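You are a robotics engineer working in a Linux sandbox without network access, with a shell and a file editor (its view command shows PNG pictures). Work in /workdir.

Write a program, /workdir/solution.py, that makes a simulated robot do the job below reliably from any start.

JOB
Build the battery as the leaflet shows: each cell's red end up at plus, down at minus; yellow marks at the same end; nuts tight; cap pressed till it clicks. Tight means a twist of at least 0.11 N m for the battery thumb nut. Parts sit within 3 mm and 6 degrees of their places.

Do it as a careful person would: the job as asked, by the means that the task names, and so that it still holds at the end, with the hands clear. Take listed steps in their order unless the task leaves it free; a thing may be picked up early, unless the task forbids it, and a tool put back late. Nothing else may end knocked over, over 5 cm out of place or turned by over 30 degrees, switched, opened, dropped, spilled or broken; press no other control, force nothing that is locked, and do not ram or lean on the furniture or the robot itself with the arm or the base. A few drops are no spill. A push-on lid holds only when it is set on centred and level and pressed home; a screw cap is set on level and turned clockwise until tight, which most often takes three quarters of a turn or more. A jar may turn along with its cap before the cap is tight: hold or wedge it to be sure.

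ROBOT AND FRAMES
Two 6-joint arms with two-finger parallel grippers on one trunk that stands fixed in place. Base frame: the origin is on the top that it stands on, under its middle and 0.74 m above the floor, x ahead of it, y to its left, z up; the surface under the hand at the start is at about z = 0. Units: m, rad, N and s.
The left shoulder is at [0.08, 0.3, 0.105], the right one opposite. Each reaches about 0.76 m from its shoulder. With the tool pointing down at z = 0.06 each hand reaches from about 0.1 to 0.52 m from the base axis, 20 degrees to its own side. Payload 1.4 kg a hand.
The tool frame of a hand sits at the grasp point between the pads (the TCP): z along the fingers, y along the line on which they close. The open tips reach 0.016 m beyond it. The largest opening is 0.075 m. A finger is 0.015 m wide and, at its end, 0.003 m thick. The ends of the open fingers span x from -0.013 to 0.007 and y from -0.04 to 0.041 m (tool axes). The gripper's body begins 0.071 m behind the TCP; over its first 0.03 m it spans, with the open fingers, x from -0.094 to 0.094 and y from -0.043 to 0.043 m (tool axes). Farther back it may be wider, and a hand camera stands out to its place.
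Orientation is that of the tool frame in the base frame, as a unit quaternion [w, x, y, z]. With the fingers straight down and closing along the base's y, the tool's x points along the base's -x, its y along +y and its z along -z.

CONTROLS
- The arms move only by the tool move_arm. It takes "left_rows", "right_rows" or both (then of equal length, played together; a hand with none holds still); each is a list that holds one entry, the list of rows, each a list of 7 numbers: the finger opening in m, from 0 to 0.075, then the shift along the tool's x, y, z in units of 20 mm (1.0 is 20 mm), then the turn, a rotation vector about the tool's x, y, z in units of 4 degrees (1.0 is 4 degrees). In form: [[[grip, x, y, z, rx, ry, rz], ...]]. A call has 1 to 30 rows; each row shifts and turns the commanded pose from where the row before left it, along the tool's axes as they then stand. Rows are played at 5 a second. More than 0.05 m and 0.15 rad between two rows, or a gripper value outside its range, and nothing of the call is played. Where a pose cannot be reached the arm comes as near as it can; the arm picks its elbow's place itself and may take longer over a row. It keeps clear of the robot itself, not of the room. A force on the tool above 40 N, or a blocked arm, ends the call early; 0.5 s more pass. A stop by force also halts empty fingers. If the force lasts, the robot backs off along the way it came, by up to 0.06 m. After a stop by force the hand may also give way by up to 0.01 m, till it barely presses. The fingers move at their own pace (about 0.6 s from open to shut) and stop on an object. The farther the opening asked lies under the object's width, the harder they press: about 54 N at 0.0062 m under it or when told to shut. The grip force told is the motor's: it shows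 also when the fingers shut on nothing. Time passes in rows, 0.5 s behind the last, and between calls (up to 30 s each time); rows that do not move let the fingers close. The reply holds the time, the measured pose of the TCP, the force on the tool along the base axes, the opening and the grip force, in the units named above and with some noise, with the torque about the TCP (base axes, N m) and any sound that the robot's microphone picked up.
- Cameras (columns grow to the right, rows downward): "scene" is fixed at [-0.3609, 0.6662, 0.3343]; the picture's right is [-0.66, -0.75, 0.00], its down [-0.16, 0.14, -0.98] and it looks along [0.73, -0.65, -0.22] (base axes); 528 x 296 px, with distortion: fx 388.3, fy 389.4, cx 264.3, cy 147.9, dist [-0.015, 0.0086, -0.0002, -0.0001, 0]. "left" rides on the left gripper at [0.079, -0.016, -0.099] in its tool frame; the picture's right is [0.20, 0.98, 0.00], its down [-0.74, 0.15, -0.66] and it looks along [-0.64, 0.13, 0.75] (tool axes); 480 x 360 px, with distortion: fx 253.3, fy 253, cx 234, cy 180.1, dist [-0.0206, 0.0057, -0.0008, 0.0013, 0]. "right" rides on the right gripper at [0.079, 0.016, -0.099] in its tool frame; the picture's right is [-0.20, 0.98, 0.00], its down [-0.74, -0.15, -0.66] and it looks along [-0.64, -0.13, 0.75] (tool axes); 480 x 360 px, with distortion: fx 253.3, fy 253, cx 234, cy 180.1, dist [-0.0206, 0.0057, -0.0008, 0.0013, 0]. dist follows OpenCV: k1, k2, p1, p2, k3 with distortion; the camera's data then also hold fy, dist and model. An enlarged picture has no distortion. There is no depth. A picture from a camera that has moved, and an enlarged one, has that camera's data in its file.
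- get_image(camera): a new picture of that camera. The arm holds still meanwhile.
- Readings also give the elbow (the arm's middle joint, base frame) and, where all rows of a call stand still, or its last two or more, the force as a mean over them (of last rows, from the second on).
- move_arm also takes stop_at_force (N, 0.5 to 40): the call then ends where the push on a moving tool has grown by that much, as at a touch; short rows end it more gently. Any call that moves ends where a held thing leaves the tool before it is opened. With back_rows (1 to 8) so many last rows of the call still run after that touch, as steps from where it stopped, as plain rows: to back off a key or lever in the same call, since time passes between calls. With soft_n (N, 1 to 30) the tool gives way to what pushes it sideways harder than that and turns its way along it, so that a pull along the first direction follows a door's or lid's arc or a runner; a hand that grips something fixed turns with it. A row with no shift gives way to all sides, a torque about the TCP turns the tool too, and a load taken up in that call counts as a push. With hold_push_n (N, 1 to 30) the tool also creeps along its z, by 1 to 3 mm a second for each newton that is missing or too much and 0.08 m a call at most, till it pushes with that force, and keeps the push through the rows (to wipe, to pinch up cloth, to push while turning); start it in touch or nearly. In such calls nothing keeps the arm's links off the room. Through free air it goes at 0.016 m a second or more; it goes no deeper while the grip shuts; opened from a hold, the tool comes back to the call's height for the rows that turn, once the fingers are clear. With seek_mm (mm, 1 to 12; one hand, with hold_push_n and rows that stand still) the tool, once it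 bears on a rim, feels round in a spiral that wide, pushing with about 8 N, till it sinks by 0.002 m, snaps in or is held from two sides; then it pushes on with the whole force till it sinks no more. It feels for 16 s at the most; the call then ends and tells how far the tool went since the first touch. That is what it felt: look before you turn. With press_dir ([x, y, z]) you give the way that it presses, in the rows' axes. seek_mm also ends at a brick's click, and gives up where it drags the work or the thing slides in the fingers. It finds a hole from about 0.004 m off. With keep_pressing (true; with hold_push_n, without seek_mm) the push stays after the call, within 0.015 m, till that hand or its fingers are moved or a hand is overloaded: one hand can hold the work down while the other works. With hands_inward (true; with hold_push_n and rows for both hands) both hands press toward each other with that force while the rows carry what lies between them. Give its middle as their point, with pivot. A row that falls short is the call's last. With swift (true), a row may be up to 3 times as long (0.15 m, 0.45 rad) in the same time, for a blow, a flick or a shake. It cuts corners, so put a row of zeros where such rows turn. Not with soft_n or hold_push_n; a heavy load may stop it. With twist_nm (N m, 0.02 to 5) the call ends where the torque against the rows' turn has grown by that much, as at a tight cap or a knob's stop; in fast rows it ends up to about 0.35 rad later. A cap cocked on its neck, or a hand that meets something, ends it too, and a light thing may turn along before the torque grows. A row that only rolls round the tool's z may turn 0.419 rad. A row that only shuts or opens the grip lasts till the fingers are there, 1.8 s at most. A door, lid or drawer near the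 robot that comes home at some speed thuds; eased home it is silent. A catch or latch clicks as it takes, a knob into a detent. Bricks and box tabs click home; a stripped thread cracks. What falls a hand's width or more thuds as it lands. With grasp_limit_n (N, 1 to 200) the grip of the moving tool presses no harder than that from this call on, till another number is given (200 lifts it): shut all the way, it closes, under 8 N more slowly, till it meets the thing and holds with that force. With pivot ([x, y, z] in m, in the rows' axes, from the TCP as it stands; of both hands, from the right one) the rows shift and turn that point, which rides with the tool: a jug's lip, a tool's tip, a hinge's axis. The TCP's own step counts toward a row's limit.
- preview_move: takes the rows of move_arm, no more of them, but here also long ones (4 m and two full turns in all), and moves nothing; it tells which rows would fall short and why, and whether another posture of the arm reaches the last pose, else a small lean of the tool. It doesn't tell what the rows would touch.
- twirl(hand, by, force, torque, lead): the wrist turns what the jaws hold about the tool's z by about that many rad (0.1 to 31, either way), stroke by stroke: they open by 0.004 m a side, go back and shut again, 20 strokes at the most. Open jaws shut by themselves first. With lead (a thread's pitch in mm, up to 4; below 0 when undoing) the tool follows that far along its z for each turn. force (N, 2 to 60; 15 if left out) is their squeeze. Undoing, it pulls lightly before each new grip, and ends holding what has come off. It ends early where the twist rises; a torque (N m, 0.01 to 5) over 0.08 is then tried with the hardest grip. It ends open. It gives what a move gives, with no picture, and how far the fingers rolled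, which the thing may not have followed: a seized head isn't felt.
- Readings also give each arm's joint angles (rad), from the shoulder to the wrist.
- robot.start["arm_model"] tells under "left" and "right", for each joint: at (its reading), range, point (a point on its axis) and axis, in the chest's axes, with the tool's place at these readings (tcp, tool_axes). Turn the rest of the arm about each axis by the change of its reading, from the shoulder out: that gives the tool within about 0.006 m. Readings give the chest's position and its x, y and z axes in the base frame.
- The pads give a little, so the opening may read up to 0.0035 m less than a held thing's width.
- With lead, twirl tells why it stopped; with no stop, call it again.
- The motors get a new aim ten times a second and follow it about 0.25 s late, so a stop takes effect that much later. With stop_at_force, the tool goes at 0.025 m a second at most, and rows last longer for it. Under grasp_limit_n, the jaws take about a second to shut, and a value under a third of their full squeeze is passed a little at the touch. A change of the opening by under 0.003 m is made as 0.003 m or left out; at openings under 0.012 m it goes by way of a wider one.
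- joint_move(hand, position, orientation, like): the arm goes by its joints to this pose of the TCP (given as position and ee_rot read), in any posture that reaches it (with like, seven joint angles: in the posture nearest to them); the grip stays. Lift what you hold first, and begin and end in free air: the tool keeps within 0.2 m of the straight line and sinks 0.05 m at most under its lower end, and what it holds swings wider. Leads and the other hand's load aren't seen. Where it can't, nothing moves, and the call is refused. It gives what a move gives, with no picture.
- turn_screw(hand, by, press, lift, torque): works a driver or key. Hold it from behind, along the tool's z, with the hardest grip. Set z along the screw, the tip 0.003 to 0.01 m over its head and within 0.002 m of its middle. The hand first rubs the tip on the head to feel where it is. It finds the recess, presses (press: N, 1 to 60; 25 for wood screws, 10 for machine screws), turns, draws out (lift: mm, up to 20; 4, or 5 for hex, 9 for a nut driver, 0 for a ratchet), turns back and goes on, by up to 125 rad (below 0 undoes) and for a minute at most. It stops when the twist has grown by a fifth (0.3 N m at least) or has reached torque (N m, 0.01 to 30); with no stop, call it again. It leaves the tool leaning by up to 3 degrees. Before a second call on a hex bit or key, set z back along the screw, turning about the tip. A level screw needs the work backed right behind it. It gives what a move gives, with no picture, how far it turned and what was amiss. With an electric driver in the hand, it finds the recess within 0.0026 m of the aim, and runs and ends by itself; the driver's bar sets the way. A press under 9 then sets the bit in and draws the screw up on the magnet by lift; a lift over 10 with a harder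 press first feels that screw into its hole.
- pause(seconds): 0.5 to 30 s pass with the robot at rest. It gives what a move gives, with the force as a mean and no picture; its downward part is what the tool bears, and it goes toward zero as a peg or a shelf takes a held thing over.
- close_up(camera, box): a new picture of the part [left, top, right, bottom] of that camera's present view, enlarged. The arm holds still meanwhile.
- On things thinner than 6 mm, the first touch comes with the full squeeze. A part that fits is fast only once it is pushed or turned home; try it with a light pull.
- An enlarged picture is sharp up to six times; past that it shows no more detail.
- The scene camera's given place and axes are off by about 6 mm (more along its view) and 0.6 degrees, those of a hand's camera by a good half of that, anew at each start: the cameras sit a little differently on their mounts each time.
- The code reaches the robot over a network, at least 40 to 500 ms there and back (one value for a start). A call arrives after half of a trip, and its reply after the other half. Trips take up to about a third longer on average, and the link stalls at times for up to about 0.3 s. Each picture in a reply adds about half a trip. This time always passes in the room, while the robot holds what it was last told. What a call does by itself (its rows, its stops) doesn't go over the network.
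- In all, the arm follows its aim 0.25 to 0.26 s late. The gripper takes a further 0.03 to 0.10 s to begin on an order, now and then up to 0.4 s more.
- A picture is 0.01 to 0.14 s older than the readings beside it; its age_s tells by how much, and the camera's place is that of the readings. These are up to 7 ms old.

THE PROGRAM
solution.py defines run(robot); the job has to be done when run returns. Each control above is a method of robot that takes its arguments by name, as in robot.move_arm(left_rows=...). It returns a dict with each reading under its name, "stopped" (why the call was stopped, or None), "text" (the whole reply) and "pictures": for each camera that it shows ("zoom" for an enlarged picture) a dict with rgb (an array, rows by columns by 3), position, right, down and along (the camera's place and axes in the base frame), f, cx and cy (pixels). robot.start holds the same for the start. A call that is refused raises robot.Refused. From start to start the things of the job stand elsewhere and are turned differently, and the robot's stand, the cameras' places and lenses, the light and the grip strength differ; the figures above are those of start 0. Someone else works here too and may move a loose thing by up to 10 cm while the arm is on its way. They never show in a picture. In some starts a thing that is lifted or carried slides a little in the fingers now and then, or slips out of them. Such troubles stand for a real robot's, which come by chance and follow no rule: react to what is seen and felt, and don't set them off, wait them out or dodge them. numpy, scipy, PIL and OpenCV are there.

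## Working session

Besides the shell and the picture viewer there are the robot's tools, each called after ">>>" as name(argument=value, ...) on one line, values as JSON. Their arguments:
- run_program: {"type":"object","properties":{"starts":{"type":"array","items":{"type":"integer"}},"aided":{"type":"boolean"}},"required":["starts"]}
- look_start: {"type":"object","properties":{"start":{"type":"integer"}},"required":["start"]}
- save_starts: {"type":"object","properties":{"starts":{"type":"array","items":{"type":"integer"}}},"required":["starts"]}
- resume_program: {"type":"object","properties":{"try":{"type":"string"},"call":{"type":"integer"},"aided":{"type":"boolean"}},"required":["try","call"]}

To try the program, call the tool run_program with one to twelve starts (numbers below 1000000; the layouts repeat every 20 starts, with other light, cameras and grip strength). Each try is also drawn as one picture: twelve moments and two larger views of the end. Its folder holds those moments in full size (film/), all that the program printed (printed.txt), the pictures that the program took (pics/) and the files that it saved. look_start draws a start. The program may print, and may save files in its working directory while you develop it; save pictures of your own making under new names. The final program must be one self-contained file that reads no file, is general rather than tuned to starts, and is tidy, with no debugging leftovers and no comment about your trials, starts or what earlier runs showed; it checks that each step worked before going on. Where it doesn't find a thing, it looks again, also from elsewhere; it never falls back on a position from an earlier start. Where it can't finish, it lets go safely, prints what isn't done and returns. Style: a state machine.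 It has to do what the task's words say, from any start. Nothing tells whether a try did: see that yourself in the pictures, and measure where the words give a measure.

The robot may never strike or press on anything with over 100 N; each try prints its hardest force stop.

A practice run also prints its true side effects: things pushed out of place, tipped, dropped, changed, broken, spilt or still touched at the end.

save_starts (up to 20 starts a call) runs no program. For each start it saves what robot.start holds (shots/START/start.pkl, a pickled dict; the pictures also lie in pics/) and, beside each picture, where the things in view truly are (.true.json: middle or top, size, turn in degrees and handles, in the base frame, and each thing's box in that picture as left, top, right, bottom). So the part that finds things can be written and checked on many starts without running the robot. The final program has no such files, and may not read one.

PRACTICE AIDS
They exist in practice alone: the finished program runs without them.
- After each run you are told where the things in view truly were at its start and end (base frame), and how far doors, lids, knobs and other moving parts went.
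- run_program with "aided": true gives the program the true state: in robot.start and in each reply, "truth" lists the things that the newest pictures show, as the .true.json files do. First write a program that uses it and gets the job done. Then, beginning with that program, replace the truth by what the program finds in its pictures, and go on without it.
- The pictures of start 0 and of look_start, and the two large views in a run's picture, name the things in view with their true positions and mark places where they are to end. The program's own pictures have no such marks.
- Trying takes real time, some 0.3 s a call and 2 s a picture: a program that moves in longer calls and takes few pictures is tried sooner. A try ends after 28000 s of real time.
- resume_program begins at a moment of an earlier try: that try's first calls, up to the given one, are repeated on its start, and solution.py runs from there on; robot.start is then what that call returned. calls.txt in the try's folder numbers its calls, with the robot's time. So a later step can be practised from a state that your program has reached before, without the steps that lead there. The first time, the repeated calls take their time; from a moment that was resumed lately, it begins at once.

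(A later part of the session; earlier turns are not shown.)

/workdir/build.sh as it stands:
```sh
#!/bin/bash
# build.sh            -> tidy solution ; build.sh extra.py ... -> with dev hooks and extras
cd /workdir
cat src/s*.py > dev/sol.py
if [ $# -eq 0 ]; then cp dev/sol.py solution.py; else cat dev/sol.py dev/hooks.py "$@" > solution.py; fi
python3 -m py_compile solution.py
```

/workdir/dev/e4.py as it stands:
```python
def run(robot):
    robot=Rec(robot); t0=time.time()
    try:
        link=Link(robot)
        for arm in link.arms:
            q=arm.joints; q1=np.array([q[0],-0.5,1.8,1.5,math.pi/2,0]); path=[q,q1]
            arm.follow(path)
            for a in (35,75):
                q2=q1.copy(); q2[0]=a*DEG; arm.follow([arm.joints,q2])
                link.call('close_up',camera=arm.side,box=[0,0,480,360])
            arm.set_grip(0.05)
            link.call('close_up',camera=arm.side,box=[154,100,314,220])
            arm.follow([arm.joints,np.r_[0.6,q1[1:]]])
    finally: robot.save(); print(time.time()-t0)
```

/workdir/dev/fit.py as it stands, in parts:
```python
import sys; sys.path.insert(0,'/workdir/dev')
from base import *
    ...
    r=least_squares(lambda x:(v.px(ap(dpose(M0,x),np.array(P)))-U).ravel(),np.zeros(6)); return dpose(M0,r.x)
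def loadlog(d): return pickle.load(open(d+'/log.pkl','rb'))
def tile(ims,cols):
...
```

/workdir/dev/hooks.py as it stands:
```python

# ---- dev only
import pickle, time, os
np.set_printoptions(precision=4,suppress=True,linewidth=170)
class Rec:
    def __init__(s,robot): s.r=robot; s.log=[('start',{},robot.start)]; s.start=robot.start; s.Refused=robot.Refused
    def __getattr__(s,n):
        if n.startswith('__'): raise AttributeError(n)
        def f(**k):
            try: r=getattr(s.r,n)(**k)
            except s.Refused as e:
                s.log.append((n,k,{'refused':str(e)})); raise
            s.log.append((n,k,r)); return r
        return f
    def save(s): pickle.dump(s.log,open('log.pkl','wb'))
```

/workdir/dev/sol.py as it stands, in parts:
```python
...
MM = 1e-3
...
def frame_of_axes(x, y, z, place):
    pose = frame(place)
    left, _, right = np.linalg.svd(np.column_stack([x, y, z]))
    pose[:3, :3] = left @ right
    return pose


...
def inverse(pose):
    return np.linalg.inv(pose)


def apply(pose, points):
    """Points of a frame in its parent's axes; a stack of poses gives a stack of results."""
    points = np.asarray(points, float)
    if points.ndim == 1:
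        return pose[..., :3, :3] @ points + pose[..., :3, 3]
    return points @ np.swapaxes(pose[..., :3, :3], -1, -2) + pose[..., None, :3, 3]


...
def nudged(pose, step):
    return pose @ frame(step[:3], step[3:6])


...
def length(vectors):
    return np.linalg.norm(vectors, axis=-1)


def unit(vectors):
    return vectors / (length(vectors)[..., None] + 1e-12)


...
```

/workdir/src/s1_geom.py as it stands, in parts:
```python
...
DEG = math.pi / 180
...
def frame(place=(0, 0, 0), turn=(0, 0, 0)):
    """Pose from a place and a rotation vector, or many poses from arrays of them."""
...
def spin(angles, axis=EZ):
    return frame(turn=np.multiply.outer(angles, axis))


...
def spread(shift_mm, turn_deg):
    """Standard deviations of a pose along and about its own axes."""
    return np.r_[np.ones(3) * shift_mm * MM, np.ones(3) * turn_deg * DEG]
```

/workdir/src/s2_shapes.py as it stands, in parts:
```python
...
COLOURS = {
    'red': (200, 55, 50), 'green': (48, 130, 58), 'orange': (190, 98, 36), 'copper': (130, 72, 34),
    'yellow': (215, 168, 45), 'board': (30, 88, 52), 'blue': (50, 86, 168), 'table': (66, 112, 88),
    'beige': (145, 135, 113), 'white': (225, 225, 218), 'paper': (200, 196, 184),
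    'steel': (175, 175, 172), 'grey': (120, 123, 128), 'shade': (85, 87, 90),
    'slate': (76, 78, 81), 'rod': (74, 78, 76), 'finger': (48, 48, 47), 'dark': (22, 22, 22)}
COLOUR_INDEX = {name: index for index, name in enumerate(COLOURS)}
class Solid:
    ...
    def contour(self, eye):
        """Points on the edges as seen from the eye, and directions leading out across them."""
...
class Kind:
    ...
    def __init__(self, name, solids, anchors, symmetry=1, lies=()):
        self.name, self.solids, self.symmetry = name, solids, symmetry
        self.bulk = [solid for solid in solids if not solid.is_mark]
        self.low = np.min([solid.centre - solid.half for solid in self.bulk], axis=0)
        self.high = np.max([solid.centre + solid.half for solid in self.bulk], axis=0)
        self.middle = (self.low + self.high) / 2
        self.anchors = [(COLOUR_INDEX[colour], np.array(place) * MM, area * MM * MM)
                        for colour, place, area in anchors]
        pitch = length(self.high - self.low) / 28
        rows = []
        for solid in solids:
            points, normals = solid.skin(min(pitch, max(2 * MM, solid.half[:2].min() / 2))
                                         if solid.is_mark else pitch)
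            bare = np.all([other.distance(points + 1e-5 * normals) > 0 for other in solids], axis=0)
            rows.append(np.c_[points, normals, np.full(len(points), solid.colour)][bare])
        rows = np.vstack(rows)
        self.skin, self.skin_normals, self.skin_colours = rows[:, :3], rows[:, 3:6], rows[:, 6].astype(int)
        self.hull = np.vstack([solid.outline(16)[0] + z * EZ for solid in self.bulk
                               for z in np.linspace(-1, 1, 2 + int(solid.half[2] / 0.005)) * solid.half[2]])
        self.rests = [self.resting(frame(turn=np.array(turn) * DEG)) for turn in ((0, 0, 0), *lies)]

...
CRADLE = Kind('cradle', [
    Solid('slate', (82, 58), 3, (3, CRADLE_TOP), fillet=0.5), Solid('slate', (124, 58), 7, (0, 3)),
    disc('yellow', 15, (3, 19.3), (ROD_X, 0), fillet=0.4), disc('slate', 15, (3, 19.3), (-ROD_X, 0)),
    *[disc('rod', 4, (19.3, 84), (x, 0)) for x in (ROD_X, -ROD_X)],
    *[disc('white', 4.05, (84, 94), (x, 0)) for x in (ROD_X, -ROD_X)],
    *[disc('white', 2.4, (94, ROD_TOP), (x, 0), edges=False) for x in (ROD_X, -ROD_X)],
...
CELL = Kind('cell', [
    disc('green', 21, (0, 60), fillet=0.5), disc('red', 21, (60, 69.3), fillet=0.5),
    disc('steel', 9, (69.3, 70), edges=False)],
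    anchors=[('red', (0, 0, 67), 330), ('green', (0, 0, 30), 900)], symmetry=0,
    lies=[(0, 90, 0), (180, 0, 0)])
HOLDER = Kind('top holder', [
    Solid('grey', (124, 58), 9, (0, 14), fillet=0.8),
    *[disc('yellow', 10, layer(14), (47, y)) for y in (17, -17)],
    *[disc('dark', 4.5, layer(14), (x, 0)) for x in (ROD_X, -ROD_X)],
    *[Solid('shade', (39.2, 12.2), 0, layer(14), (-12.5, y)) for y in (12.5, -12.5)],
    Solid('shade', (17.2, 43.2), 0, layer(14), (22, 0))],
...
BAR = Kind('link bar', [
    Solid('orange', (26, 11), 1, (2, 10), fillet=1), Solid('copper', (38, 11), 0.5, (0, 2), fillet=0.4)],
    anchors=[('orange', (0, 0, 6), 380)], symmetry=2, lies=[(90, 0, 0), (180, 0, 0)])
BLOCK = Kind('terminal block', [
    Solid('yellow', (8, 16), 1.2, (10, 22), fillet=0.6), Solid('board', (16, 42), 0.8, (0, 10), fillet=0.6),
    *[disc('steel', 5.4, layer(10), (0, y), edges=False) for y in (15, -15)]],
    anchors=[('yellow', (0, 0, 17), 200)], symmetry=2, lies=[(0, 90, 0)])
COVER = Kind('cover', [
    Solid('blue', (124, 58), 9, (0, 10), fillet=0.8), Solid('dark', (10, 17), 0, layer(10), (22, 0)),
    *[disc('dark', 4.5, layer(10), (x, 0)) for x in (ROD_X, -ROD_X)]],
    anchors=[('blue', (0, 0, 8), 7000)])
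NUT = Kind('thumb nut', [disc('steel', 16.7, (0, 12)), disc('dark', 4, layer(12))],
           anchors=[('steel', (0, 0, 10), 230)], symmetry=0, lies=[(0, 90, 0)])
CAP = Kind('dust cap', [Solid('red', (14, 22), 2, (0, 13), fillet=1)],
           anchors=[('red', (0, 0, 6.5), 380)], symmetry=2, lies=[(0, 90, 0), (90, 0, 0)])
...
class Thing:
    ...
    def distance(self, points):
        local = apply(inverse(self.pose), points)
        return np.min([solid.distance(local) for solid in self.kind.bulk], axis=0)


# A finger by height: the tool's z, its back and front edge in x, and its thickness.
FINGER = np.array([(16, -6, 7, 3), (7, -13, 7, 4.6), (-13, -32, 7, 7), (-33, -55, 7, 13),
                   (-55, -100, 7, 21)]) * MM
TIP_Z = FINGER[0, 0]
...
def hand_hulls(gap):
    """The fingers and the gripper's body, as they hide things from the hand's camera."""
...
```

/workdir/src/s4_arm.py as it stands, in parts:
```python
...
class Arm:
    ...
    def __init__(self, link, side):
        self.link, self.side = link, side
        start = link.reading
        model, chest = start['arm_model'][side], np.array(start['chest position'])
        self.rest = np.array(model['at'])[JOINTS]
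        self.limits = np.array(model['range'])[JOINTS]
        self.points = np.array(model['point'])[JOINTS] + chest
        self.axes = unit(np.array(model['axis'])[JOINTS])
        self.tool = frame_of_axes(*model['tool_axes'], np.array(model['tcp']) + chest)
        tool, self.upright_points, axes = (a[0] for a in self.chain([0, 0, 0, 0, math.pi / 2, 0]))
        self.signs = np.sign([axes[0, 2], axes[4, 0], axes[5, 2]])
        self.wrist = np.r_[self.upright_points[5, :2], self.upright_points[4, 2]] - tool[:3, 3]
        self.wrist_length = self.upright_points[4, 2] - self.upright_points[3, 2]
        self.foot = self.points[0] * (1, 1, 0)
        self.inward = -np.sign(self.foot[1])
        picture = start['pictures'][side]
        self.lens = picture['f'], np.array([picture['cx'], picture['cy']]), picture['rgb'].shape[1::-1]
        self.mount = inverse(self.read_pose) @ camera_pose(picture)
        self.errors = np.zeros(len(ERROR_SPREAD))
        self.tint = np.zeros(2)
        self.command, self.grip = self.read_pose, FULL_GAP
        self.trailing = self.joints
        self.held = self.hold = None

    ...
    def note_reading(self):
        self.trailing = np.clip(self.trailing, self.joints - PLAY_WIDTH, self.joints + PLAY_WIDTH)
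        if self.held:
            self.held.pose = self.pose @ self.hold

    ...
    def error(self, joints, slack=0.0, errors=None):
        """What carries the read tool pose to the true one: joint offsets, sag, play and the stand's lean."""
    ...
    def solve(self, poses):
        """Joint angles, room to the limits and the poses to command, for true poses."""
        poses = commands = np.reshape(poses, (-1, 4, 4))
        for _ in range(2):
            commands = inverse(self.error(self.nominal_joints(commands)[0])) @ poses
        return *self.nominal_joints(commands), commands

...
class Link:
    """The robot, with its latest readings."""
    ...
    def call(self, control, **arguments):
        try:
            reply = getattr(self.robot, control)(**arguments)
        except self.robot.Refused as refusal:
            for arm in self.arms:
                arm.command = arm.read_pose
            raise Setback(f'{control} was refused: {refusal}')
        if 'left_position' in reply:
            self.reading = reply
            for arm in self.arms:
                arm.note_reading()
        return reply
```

View /workdir/tmp/a.png

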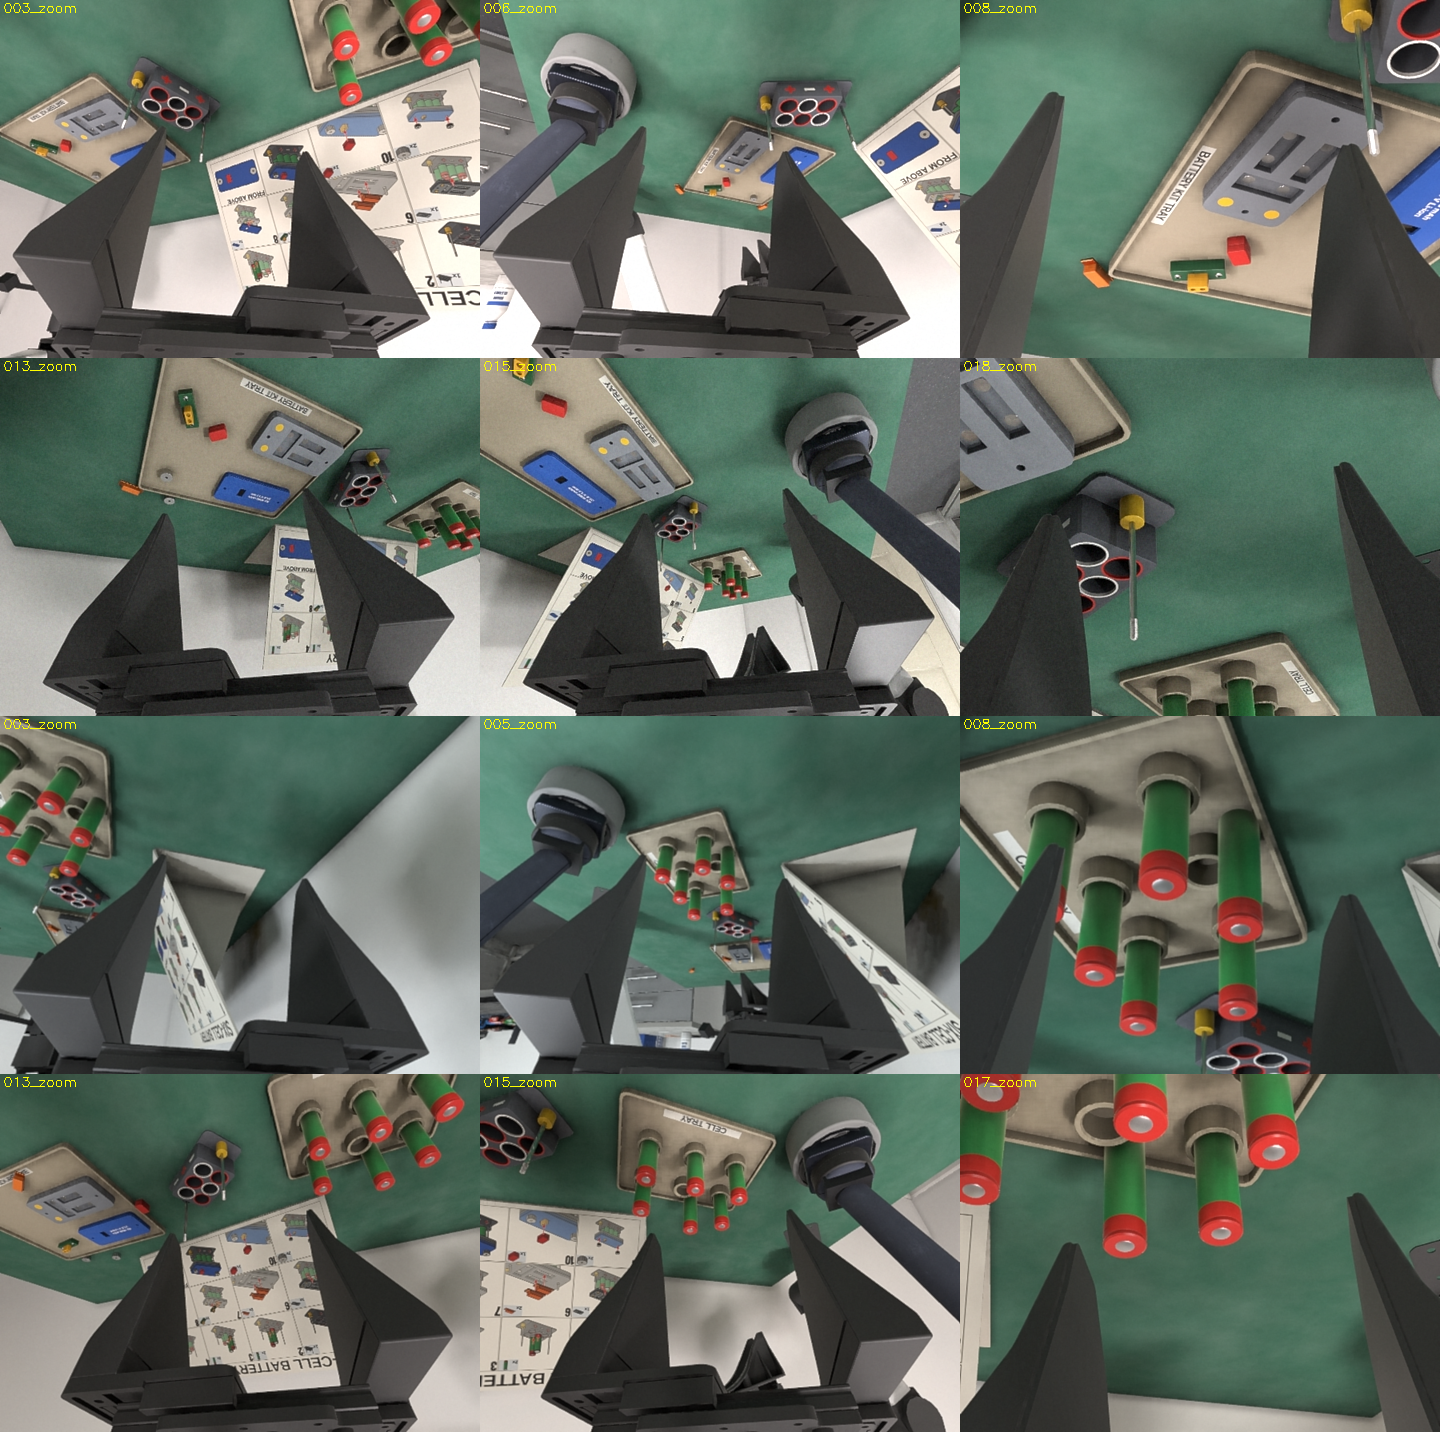

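```bash
cd /workdir && cat > src/s3_vision.py <<'EOF'
# ---------------------------------------------------------------------------------------------
# Pictures: colours, what hides what, and fitting shapes to edges

def camera_pose(picture):
    return frame_of_axes(picture['right'], picture['down'], picture['along'], picture['position'])


def colour_features(rgb):
    """Two measures of hue that shade leaves alone, and the brightness."""
    logs = np.log(np.asarray(rgb, np.float32) + 8)
    return np.stack([logs[..., 0] - logs[..., 1], logs[..., 1] - logs[..., 2], logs.mean(-1)], -1)


PALETTE = colour_features(list(COLOURS.values()))
TABLE = COLOUR_INDEX['table']


def likeness(features, colour):
    """How well colour features suit colours of the palette, from 0 to 1."""
    model = PALETTE[colour]
    strength, hue = length(model[..., :2]), unit(model[..., :2] + 1e-4)
    off = features - model
    along = (off[..., :2] * hue).sum(-1) / (0.09 + 0.27 * strength)
    across = (off[..., 0] * hue[..., 1] - off[..., 1] * hue[..., 0]) / (0.08 + 0.09 * strength)
    bright = off[..., 2] / (0.5 + 0.3 * strength)
    return np.exp(-(along ** 2 + across ** 2 + bright ** 2) / 2)


def cast(eye, points, bodies):
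    """Follows rays from the eye through points.

    Bodies are (pose, solids) pairs.  Gives for each ray the share of the way to its point at
    which it first hits, the colour there, and the number of the body and of its solid.
    """
    rays = points - eye
    first = -eye[2] / np.minimum(rays[:, 2], -1e-9)
    colour, owner = np.full(len(rays), TABLE), np.full((len(rays), 2), -1)
    for number, (pose, solids) in enumerate(bodies):
        origin, local = apply(inverse(pose), eye), rays @ pose[:3, :3]
        centres = np.array([solid.centre for solid in solids]) - origin
        misses = (centres ** 2).sum(1) - (unit(local) @ centres.T) ** 2
        for index, solid in enumerate(solids):
            near = np.flatnonzero(misses[:, index] < solid.reach ** 2)
            if len(near):
                slopes = local[near] @ solid.normals.T + 1e-12
                shares = (solid.offsets - solid.normals @ origin) / slopes
                enter = np.where(slopes < 0, shares, -np.inf).max(1)
                leave = np.where(slopes > 0, shares, np.inf).min(1)
                hit = (0 < enter) & (enter < leave) & (enter < first[near])
                near = near[hit]
                first[near], colour[near], owner[near] = enter[hit], solid.colour, (number, index)
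    return first, colour, owner


class View:
    """A hand camera's picture, with the state of its arm."""

    def __init__(self, arm, picture):
        self.arm, self.joints, self.slack = arm, arm.joints, arm.slack
        self.read_pose = camera_pose(picture) @ inverse(arm.mount)
        self.hand = hand_hulls(arm.gap)
        self.focal, self.centre = picture['f'], np.array([picture['cx'], picture['cy']])
        self.size = np.array(picture['rgb'].shape[1::-1])
        self.rgb = cv2.GaussianBlur(picture['rgb'].astype(np.float32), (0, 0), 0.7)
        self.features = colour_features(self.rgb)
        self.features -= self.colour_cast()
        self.maps = {}
        self.settle()
        self.free = self.mask([(self.tool, self.hand)])

    def colour_cast(self):
        """The camera's error of colour and brightness, judged by the table's green."""
        sample, tint = self.features[::4, ::4].reshape(-1, 3), self.arm.tint
        for _ in range(3):
            table = sample[likeness(sample - tint, TABLE) > 0.3]
            if len(table) < 0.15 * len(sample):
                return self.arm.tint
            tint = np.median(table, axis=0) - PALETTE[TABLE]
        self.arm.tint = (self.arm.tint + tint) / 2
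        return tint

    def settle(self):
        """Takes the camera's pose from the arm's calibration as it now stands."""
        self.tool = self.arm.error(self.joints, self.slack) @ self.read_pose
        self.pose = self.tool @ self.arm.camera
        self.eye = self.pose[:3, 3]

    def project(self, points):
        """Pixels and depths of points."""
        local = (points - self.eye) @ self.pose[:3, :3]
        depth = np.maximum(local[..., 2], 1e-3)
        return self.focal * local[..., :2] / depth[..., None] + self.centre, depth

    def ray(self, pixel):
        return self.pose[:3, :3] @ np.r_[(pixel - self.centre) / self.focal, 1]

    def within(self, pixels, margin=0):
        return np.all((pixels >= margin) & (pixels <= self.size - 1 - margin), axis=-1)

    def mask(self, bodies):
        """Picture that is 0 where the bodies show and 1 elsewhere."""
        columns, rows = np.meshgrid(*(np.arange(1.5, size, 4) for size in self.size))
        local = np.c_[(np.c_[columns.ravel(), rows.ravel()] - self.centre) / self.focal, np.ones(rows.size)]
        clear = cast(self.eye, apply(self.pose, local), bodies)[2][:, 0] < 0
        clear = cv2.erode(clear.reshape(rows.shape).astype(np.uint8), None)
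        return cv2.resize(clear, tuple(self.size), interpolation=cv2.INTER_NEAREST)

    def look_up(self, image, points):
        """An image's values where points show, and which of the points are in free view."""
        pixels = self.project(points)[0]
        column, row = np.moveaxis(np.clip(pixels + 0.5, 0, self.size - 1).astype(int), -1, 0)
        return image[row, column], self.within(pixels) & (self.free[row, column] > 0)

    def colour_map(self, colour):
        if colour not in self.maps:
            self.maps[colour] = likeness(self.features, colour)
        return self.maps[colour]

    def blobs(self, colour):
        """Middles and areas of the patches of a colour, in pixels."""
        patches = ((self.colour_map(colour) > 0.25) & (self.free > 0)).astype(np.uint8)
        _, _, stats, middles = cv2.connectedComponentsWithStats(patches)
        return [(middle, area) for middle, area in zip(middles[1:], stats[1:, 4]) if area >= 8]

    def bodies(self, things):
        return [(thing.pose, thing.kind.solids) for thing in things] + [(self.tool, self.hand)]

    def colour_score(self, kind, poses):
        """How well the colours in the picture suit a thing at each of several poses."""
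        total, weights = np.zeros(len(poses)), np.zeros(len(poses))
        for colour, points, normals in kind.patches:
            places = apply(poses, points)
            facing = np.maximum((normals @ np.swapaxes(poses[:, :3, :3], 1, 2) * unit(self.eye - places)).sum(2), 0)
            values, seen = self.look_up(self.colour_map(colour), places)
            weight = np.sqrt(facing.sum(1)) / (facing.sum(1) + 1e-9)
            total += weight * (facing * np.where(seen, np.minimum(2 * values, 1), 0.3)).sum(1)
            weights += weight * facing.sum(1)
        return total / weights

    def edges(self, things, others):
        """Where the things' edges should show: points, ways across them, colours inside and outside."""
        rows = []
        for number, thing in enumerate(things):
            eye = apply(inverse(thing.pose), self.eye)
            for index, solid in enumerate(thing.kind.solids):
                if solid.edges:
                    points, across = solid.contour(eye)
                    rows.append(np.c_[apply(thing.pose, points), across @ thing.pose[:3, :3].T,
                                      np.tile((number, index, 0.35 * MM + 0.6 * solid.fillet), (len(points), 1))])
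        rows = np.vstack(rows)
        rows = rows[self.within(self.project(rows[:, :3])[0], 4)]
        points, across, owner, offset = rows[:, :3], rows[:, 3:6], rows[:, 6:8], rows[:, 8:]
        share, colour, hit = cast(self.eye, np.r_[points - offset * across, points + offset * across],
                                  self.bodies(things + others))
        count = len(points)
        inner, outer = colour[:count], colour[count:]
        overhung = (hit[count:, 0] != owner[:, 0]) & (share[count:] < 0.98)
        keep = np.all(hit[:count] == owner, axis=1) & (inner != outer) & ~overhung
        return points[keep], across[keep], inner[keep], outer[keep]

    def find_edges(self, pixels, normals, inner, outer, windows):
        """Distance along each normal to the edge that suits best, and how good that edge is."""
        reach = int(windows.max()) + 4
        stations = np.arange(-reach, reach + 1)
        grid = (pixels[:, None] + normals[:, None] * stations[:, None]).astype(np.float32)
        rgb, features = (cv2.remap(image, grid, None, cv2.INTER_LINEAR, borderMode=cv2.BORDER_REPLICATE)
                         for image in (self.rgb, self.features))
        slope = length(rgb[:, 2:] - rgb[:, :-2])
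        before, here, after = slope[:, 1:-3], slope[:, 2:-2], slope[:, 3:-1]
        inside, outside = features[:, 1:-5], features[:, 5:-1]
        contrast = np.minimum(length((inside - outside) * (1, 1, 0.7)) / 0.35, 1)
        own, other = (likeness(inside, colour[:, None]) ** 0.3 for colour in (inner, outer))
        beyond_own, beyond_other = (likeness(outside, colour[:, None]) ** 0.3 for colour in (inner, outer))
        quality = contrast * np.clip(0.5 + own - other + beyond_other - beyond_own, 0.05, 1) * np.minimum(0.2 + own, 1)
        quality *= (here >= before) & (here > after) & (here > 4)
        offsets = stations[3:-3] + (before - after) / (2 * np.minimum(before - 2 * here + after, -1e-3))
        best = np.argmax(quality * np.exp(-(stations[3:-3] / windows[:, None]) ** 2), axis=1)
        picked = np.arange(len(best)), best
        return np.clip(offsets[picked], -reach, reach), quality[picked]


class Fit:
    """Moves a rigid group of things till its edges lie on those in the pictures.

    The group may shift along and turn about the axes of the pivot, by about the given spreads.
    """

    def __init__(self, things, views, others, pivot, spreads, windows=(4, 2.5, 1.5, 1, 0.6)):
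        self.things, self.pivot = things, pivot
        self.moved = [Thing(thing.kind, thing.pose) for thing in things]
        self.step = np.zeros(7)
        self.information = np.zeros((7, 7))
        self.support = self.count = 0
        prior = np.diag(np.r_[spreads, 0.1 * MM] ** -2.0)
        for window in windows:
            rows = np.vstack([self.measure(view, others, window * MM) for view in views])
            self.count = len(rows)
            if self.count < 8:
                self.support = 0
                return
            jacobian, (gaps, quality, noise, width) = rows[:, :7], rows[:, 7:].T
            delta = np.zeros(7)
            for scale in (0.6 * width, 0.3 * width, 0.2 * width):
                residual = gaps - jacobian @ delta
                weights = quality / (1 + (residual / np.maximum(scale, noise)) ** 2) / noise ** 2
                self.information = (jacobian.T * weights) @ jacobian * min(1, 60 / self.count)
                pull = (jacobian.T * weights) @ gaps * min(1, 60 / self.count)
                delta = np.linalg.solve(self.information + prior, pull - prior @ self.step)
            self.step += delta
            self.support = np.mean((np.abs(gaps - jacobian @ delta) < 3 * noise) & (quality > 0.25))
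            for moved, thing in zip(self.moved, things):
                moved.pose = self.motion @ thing.pose
        self.covariance = np.linalg.inv(self.information + prior)[:6, :6]

    @property
    def motion(self):
        return nudged(self.pivot, self.step) @ inverse(self.pivot)

    @property
    def pose(self):
        return self.moved[0].pose

    def measure(self, view, others, window):
        """One row for each edge point: its Jacobian, gap, quality, noise and window, all in metres."""
        points, across, inner, outer = view.edges(self.moved, others)
        if not len(points):
            return np.zeros((0, 11))
        pixels, depth = view.project(points)
        sight = unit(points - view.eye)
        along = view.project(points + 1e-4 * np.cross(sight, across))[0] - pixels
        normals = unit(np.c_[along[:, 1], -along[:, 0]])
        gain = ((view.project(points + 1e-4 * across)[0] - pixels) * normals).sum(1) / 1e-4
        normals *= np.sign(gain)[:, None]
        out = unit(across - sight * (across * sight).sum(1)[:, None])
        pixel = np.abs((across * out).sum(1) / gain)
        windows = np.clip(window / pixel, 2, 40)
        offsets, quality = view.find_edges(pixels, normals, inner, outer, windows)
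        out = out @ self.pivot[:3, :3]
        lever = apply(inverse(self.pivot), points) - self.step[:3]
        return np.c_[out, np.cross(lever, out), np.ones(len(out)), offsets * pixel - self.step[6], quality,
                     np.hypot(0.4 * pixel, 0.12 * MM), windows * pixel]

    def accept(self):
        for thing, moved in zip(self.things, self.moved):
            thing.pose = moved.pose


EOF
python3 - <<'EOF'
import re
s=open('/workdir/src/s2_shapes.py').read()
s=s.replace("""        self.skin, self.skin_normals, self.skin_colours = rows[:, :3], rows[:, 3:6], rows[:, 6].astype(int)
""","""        self.patches = []
        for colour in np.unique(rows[:, 6]):
            own = rows[rows[:, 6] == colour]
            own = own[np.random.default_rng(0).permutation(len(own))[:150]]
            self.patches.append((int(colour), own[:, :3], own[:, 3:6]))
""")
open('/workdir/src/s2_shapes.py','w').write(s)
s=open('/workdir/src/s4_arm.py').read()
s=s.replace("self.tint = np.zeros(2)","self.tint = np.zeros(3, np.float32)")
open('/workdir/src/s4_arm.py','w').write(s)
EOF
cat > dev/off.py <<'EOF'
"""offline helpers"""
import sys,pickle,glob,time
sys.path.insert(0,'/workdir/dev')
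from sol import *
import sol
np.set_printoptions(precision=4,suppress=True,linewidth=170)
class Fake:
    Refused=KeyError
    def __init__(s,start): s.start=start
def replay(path):
    """link and the views of a run"""
    log=pickle.load(open(path+'/log.pkl','rb')); link=Link(Fake(log[0][2])); views=[]
    for n,k,r in log[1:]:
        if 'left_position' in r:
            link.reading=r
            for a in link.arms: a.note_reading()
        if n=='close_up' and k['camera']!='scene' and 'pictures' in r:
            v=View(link.arms[k['camera']=='right'],r['pictures']['zoom']); v.raw=r['pictures']['zoom']['rgb']; v.truth=r.get('truth'); views.append(v)
    return link,views,log
def draw(view,things,others=(),sc=2,im=None,col=(255,0,255)):
    if im is None: im=cv2.resize(np.ascontiguousarray(view.raw[...,::-1]),None,fx=sc,fy=sc,interpolation=cv2.INTER_CUBIC)
    if things:
        p=view.edges(list(things),list(others))[0]
        for u in view.project(p)[0]: cv2.circle(im,tuple(np.round((u+.5)*sc-.5).astype(int)),1 if sc>1.5 else 0,col,-1)
    return im
def tile(ims,cols,out='/workdir/tmp/a.png'):
    ims=list(ims)
    while len(ims)%cols: ims.append(np.zeros_like(ims[0]))
    cv2.imwrite(out,np.vstack([np.hstack(ims[r:r+cols]) for r in range(0,len(ims),cols)]))
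EOF
./build.sh dev/e4.py; python3 - <<'EOF'
import sys; sys.path.insert(0,'/workdir/dev')
from off import *
link,views,log=replay('/workdir/runs/005_start5')
print(len(views)); print(log[0][2].keys())
tr=log[0][2].get('truth'); 
if tr: print(type(tr), tr if isinstance(tr,dict) and len(str(tr))<1500 else str(tr)[:1500])
tile([cv2.resize(v.raw[...,::-1],None,fx=.6,fy=.6) for v in views],5)
EOF
grep -A18 -E "^(start )?5\b" tmp/truth.txt | head -30 | cut -c1-200
```

```text
16
dict_keys(['stopped', 'text', 't', 'left_position', 'left_ee_rot', 'left_contact_force', 'left_torque', 'left_finger_gap', 'left_grip_force', 'left_joint angles', 'left_elbow', 'right_position', 'right_ee_rot', 'right_contact_force', 'right_torque', 'right_finger_gap', 'right_grip_force', 'right_joint angles', 'right_elbow', 'chest position', 'chest axes', 'pictures', 'arm_model'])
```

View /workdir/tmp/a.png

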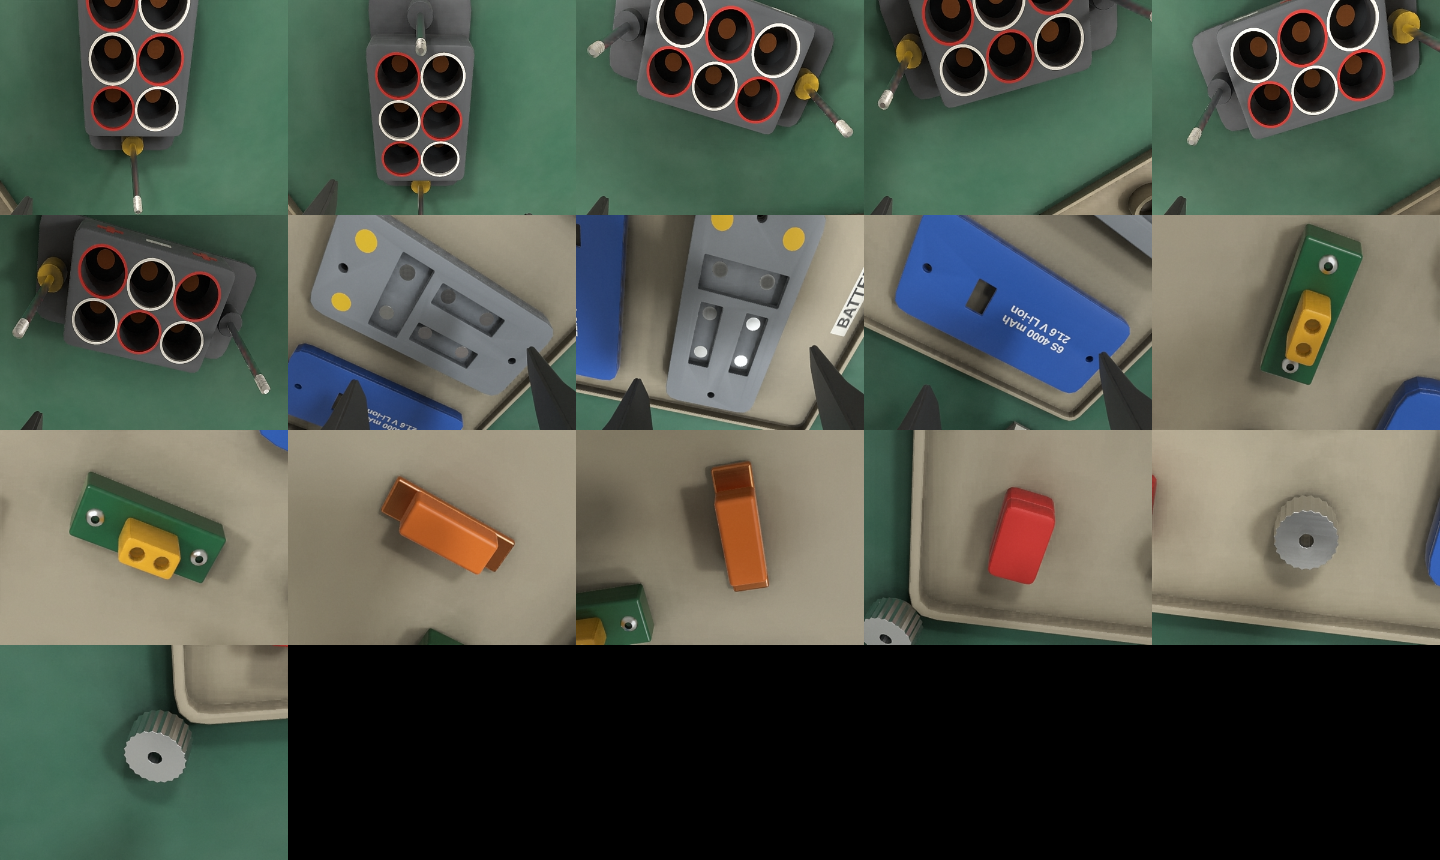

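```bash
cd /workdir && cat >> src/s3_vision.py <<'EOF'
def guesses(view, kind, floor_at):
    """Likely poses of things of a kind, from the patches of their telling colours."""
    for colour, anchor, area in kind.anchors:
        for middle, pixels in view.blobs(colour):
            ray = view.ray(middle)
            if ray[2] > -0.25:
                continue
            for rest in kind.rests:
                round_about = kind.symmetry == 0 and abs(rest[2, 2]) > 0.9
                poses = spin(np.arange(0, 360, 360 if round_about else 10) * DEG) @ rest
                anchors = apply(poses, anchor)
                place = view.eye + ray * (anchors[0, 2] - view.eye[2]) / ray[2]
                place = view.eye + ray * (anchors[0, 2] + floor_at(place) - view.eye[2]) / ray[2]
                if not 0.15 < pixels * (view.project(place)[1] / view.focal) ** 2 / area < 3.5:
                    continue
                poses[:, :3, 3] += place - anchors
                scores = view.colour_score(kind, poses)
                if scores.max() > 0.3:
                    yield climb(view, kind, poses[np.argsort(-scores)[:4]], math.sqrt(area) / 5)


def climb(view, kind, poses, shift):
    """Improves resting poses by trying others round them; gives the best score and its pose."""
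    steps = np.random.default_rng(1).normal(size=(40, 3)) * (np.arange(40) > 0)[:, None]
    for scale in (1, 0.6, 0.3):
        moves = frame(steps * (shift, shift, 0) * scale, steps * (0, 0, 5 * DEG) * scale)
        pivots = frame(apply(poses, kind.middle))[:, None]
        poses = (pivots @ moves @ inverse(pivots) @ poses[:, None]).reshape(-1, 4, 4)
        scores = view.colour_score(kind, poses)
        poses = poses[np.argsort(-scores)[:2]]
    return scores.max(), poses[0]


def detect(view, kind, others, floor_at):
    """Things of a kind in a picture, the surest first."""
    found = []
    for score, pose in sorted(guesses(view, kind, floor_at), key=lambda guess: -guess[0]):
        if score < 0.5:
            break
        thing = Thing(kind, pose)
        distance = length(thing.middle - view.eye)
        fit = Fit([thing], [view], others, frame(thing.middle), spread((6, 6, 1 + 20 * distance), (2, 2, 8)))
        fit.accept()
        colours = view.colour_score(kind, thing.pose[None])[0]
        if fit.support > 0.55 and colours > 0.55 and fit.count > 25:
            found.append((fit.support * colours, thing))
    things = []
    for merit, thing in sorted(found, key=lambda pair: -pair[0]):
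        thing.merit = merit
        if not any(thing.overlaps(other) for other in things):
            things.append(thing)
    return things


EOF
python3 - <<'EOF'
s=open('/workdir/src/s2_shapes.py').read()
s=s.replace("""        return np.min([solid.distance(local) for solid in self.kind.bulk], axis=0)
""","""        return np.min([solid.distance(local) for solid in self.kind.bulk], axis=0)

    def overlaps(self, other):
        core = (self.kind.hull + self.kind.middle) / 2
        return other.distance(apply(self.pose, core)).min() < 0
""")
open('/workdir/src/s2_shapes.py','w').write(s)
EOF
./build.sh dev/e4.py; cat > tmp/v1.py <<'EOF'
import sys; sys.path.insert(0,'/workdir/dev')
from off import *
link,views,log=replay('/workdir/runs/005_start5')
ims=[]
for i,v in enumerate(views):
    im=None; t0=time.time(); out=[]
    for k in (CRADLE,HOLDER,COVER,BLOCK,BAR,CAP,NUT,CELL):
        th=detect(v,k,[],lambda p:0.0)
        out+=[(k.name,round(t.merit,2)) for t in th]
        im=draw(v,th,sc=1,im=im)
    print(i,out,round(time.time()-t0,1)); ims.append(im)
tile([ims[i] for i in (1,2,5,6,7,8,9,11,12,13,14,15)],4)
EOF
python3 tmp/v1.py
```

```text
0 [] 0.4
1 [] 0.3
2 [] 0.3
3 [] 0.3
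4 [] 0.3
5 [] 0.3
6 [('top holder', np.float64(0.95))] 0.4
7 [('top holder', np.float64(0.88))] 0.4
8 [('cover', np.float64(0.43))] 0.1
9 [('terminal block', np.float64(0.73))] 0.2
10 [('terminal block', np.float64(0.72))] 0.2
11 [('link bar', np.float64(0.83))] 0.1
12 [('link bar', np.float64(0.92))] 0.3
13 [('dust cap', np.float64(0.97)), ('dust cap', np.float64(0.76))] 0.2
14 [('thumb nut', np.float64(0.38))] 0.1
15 [] 0.1
```

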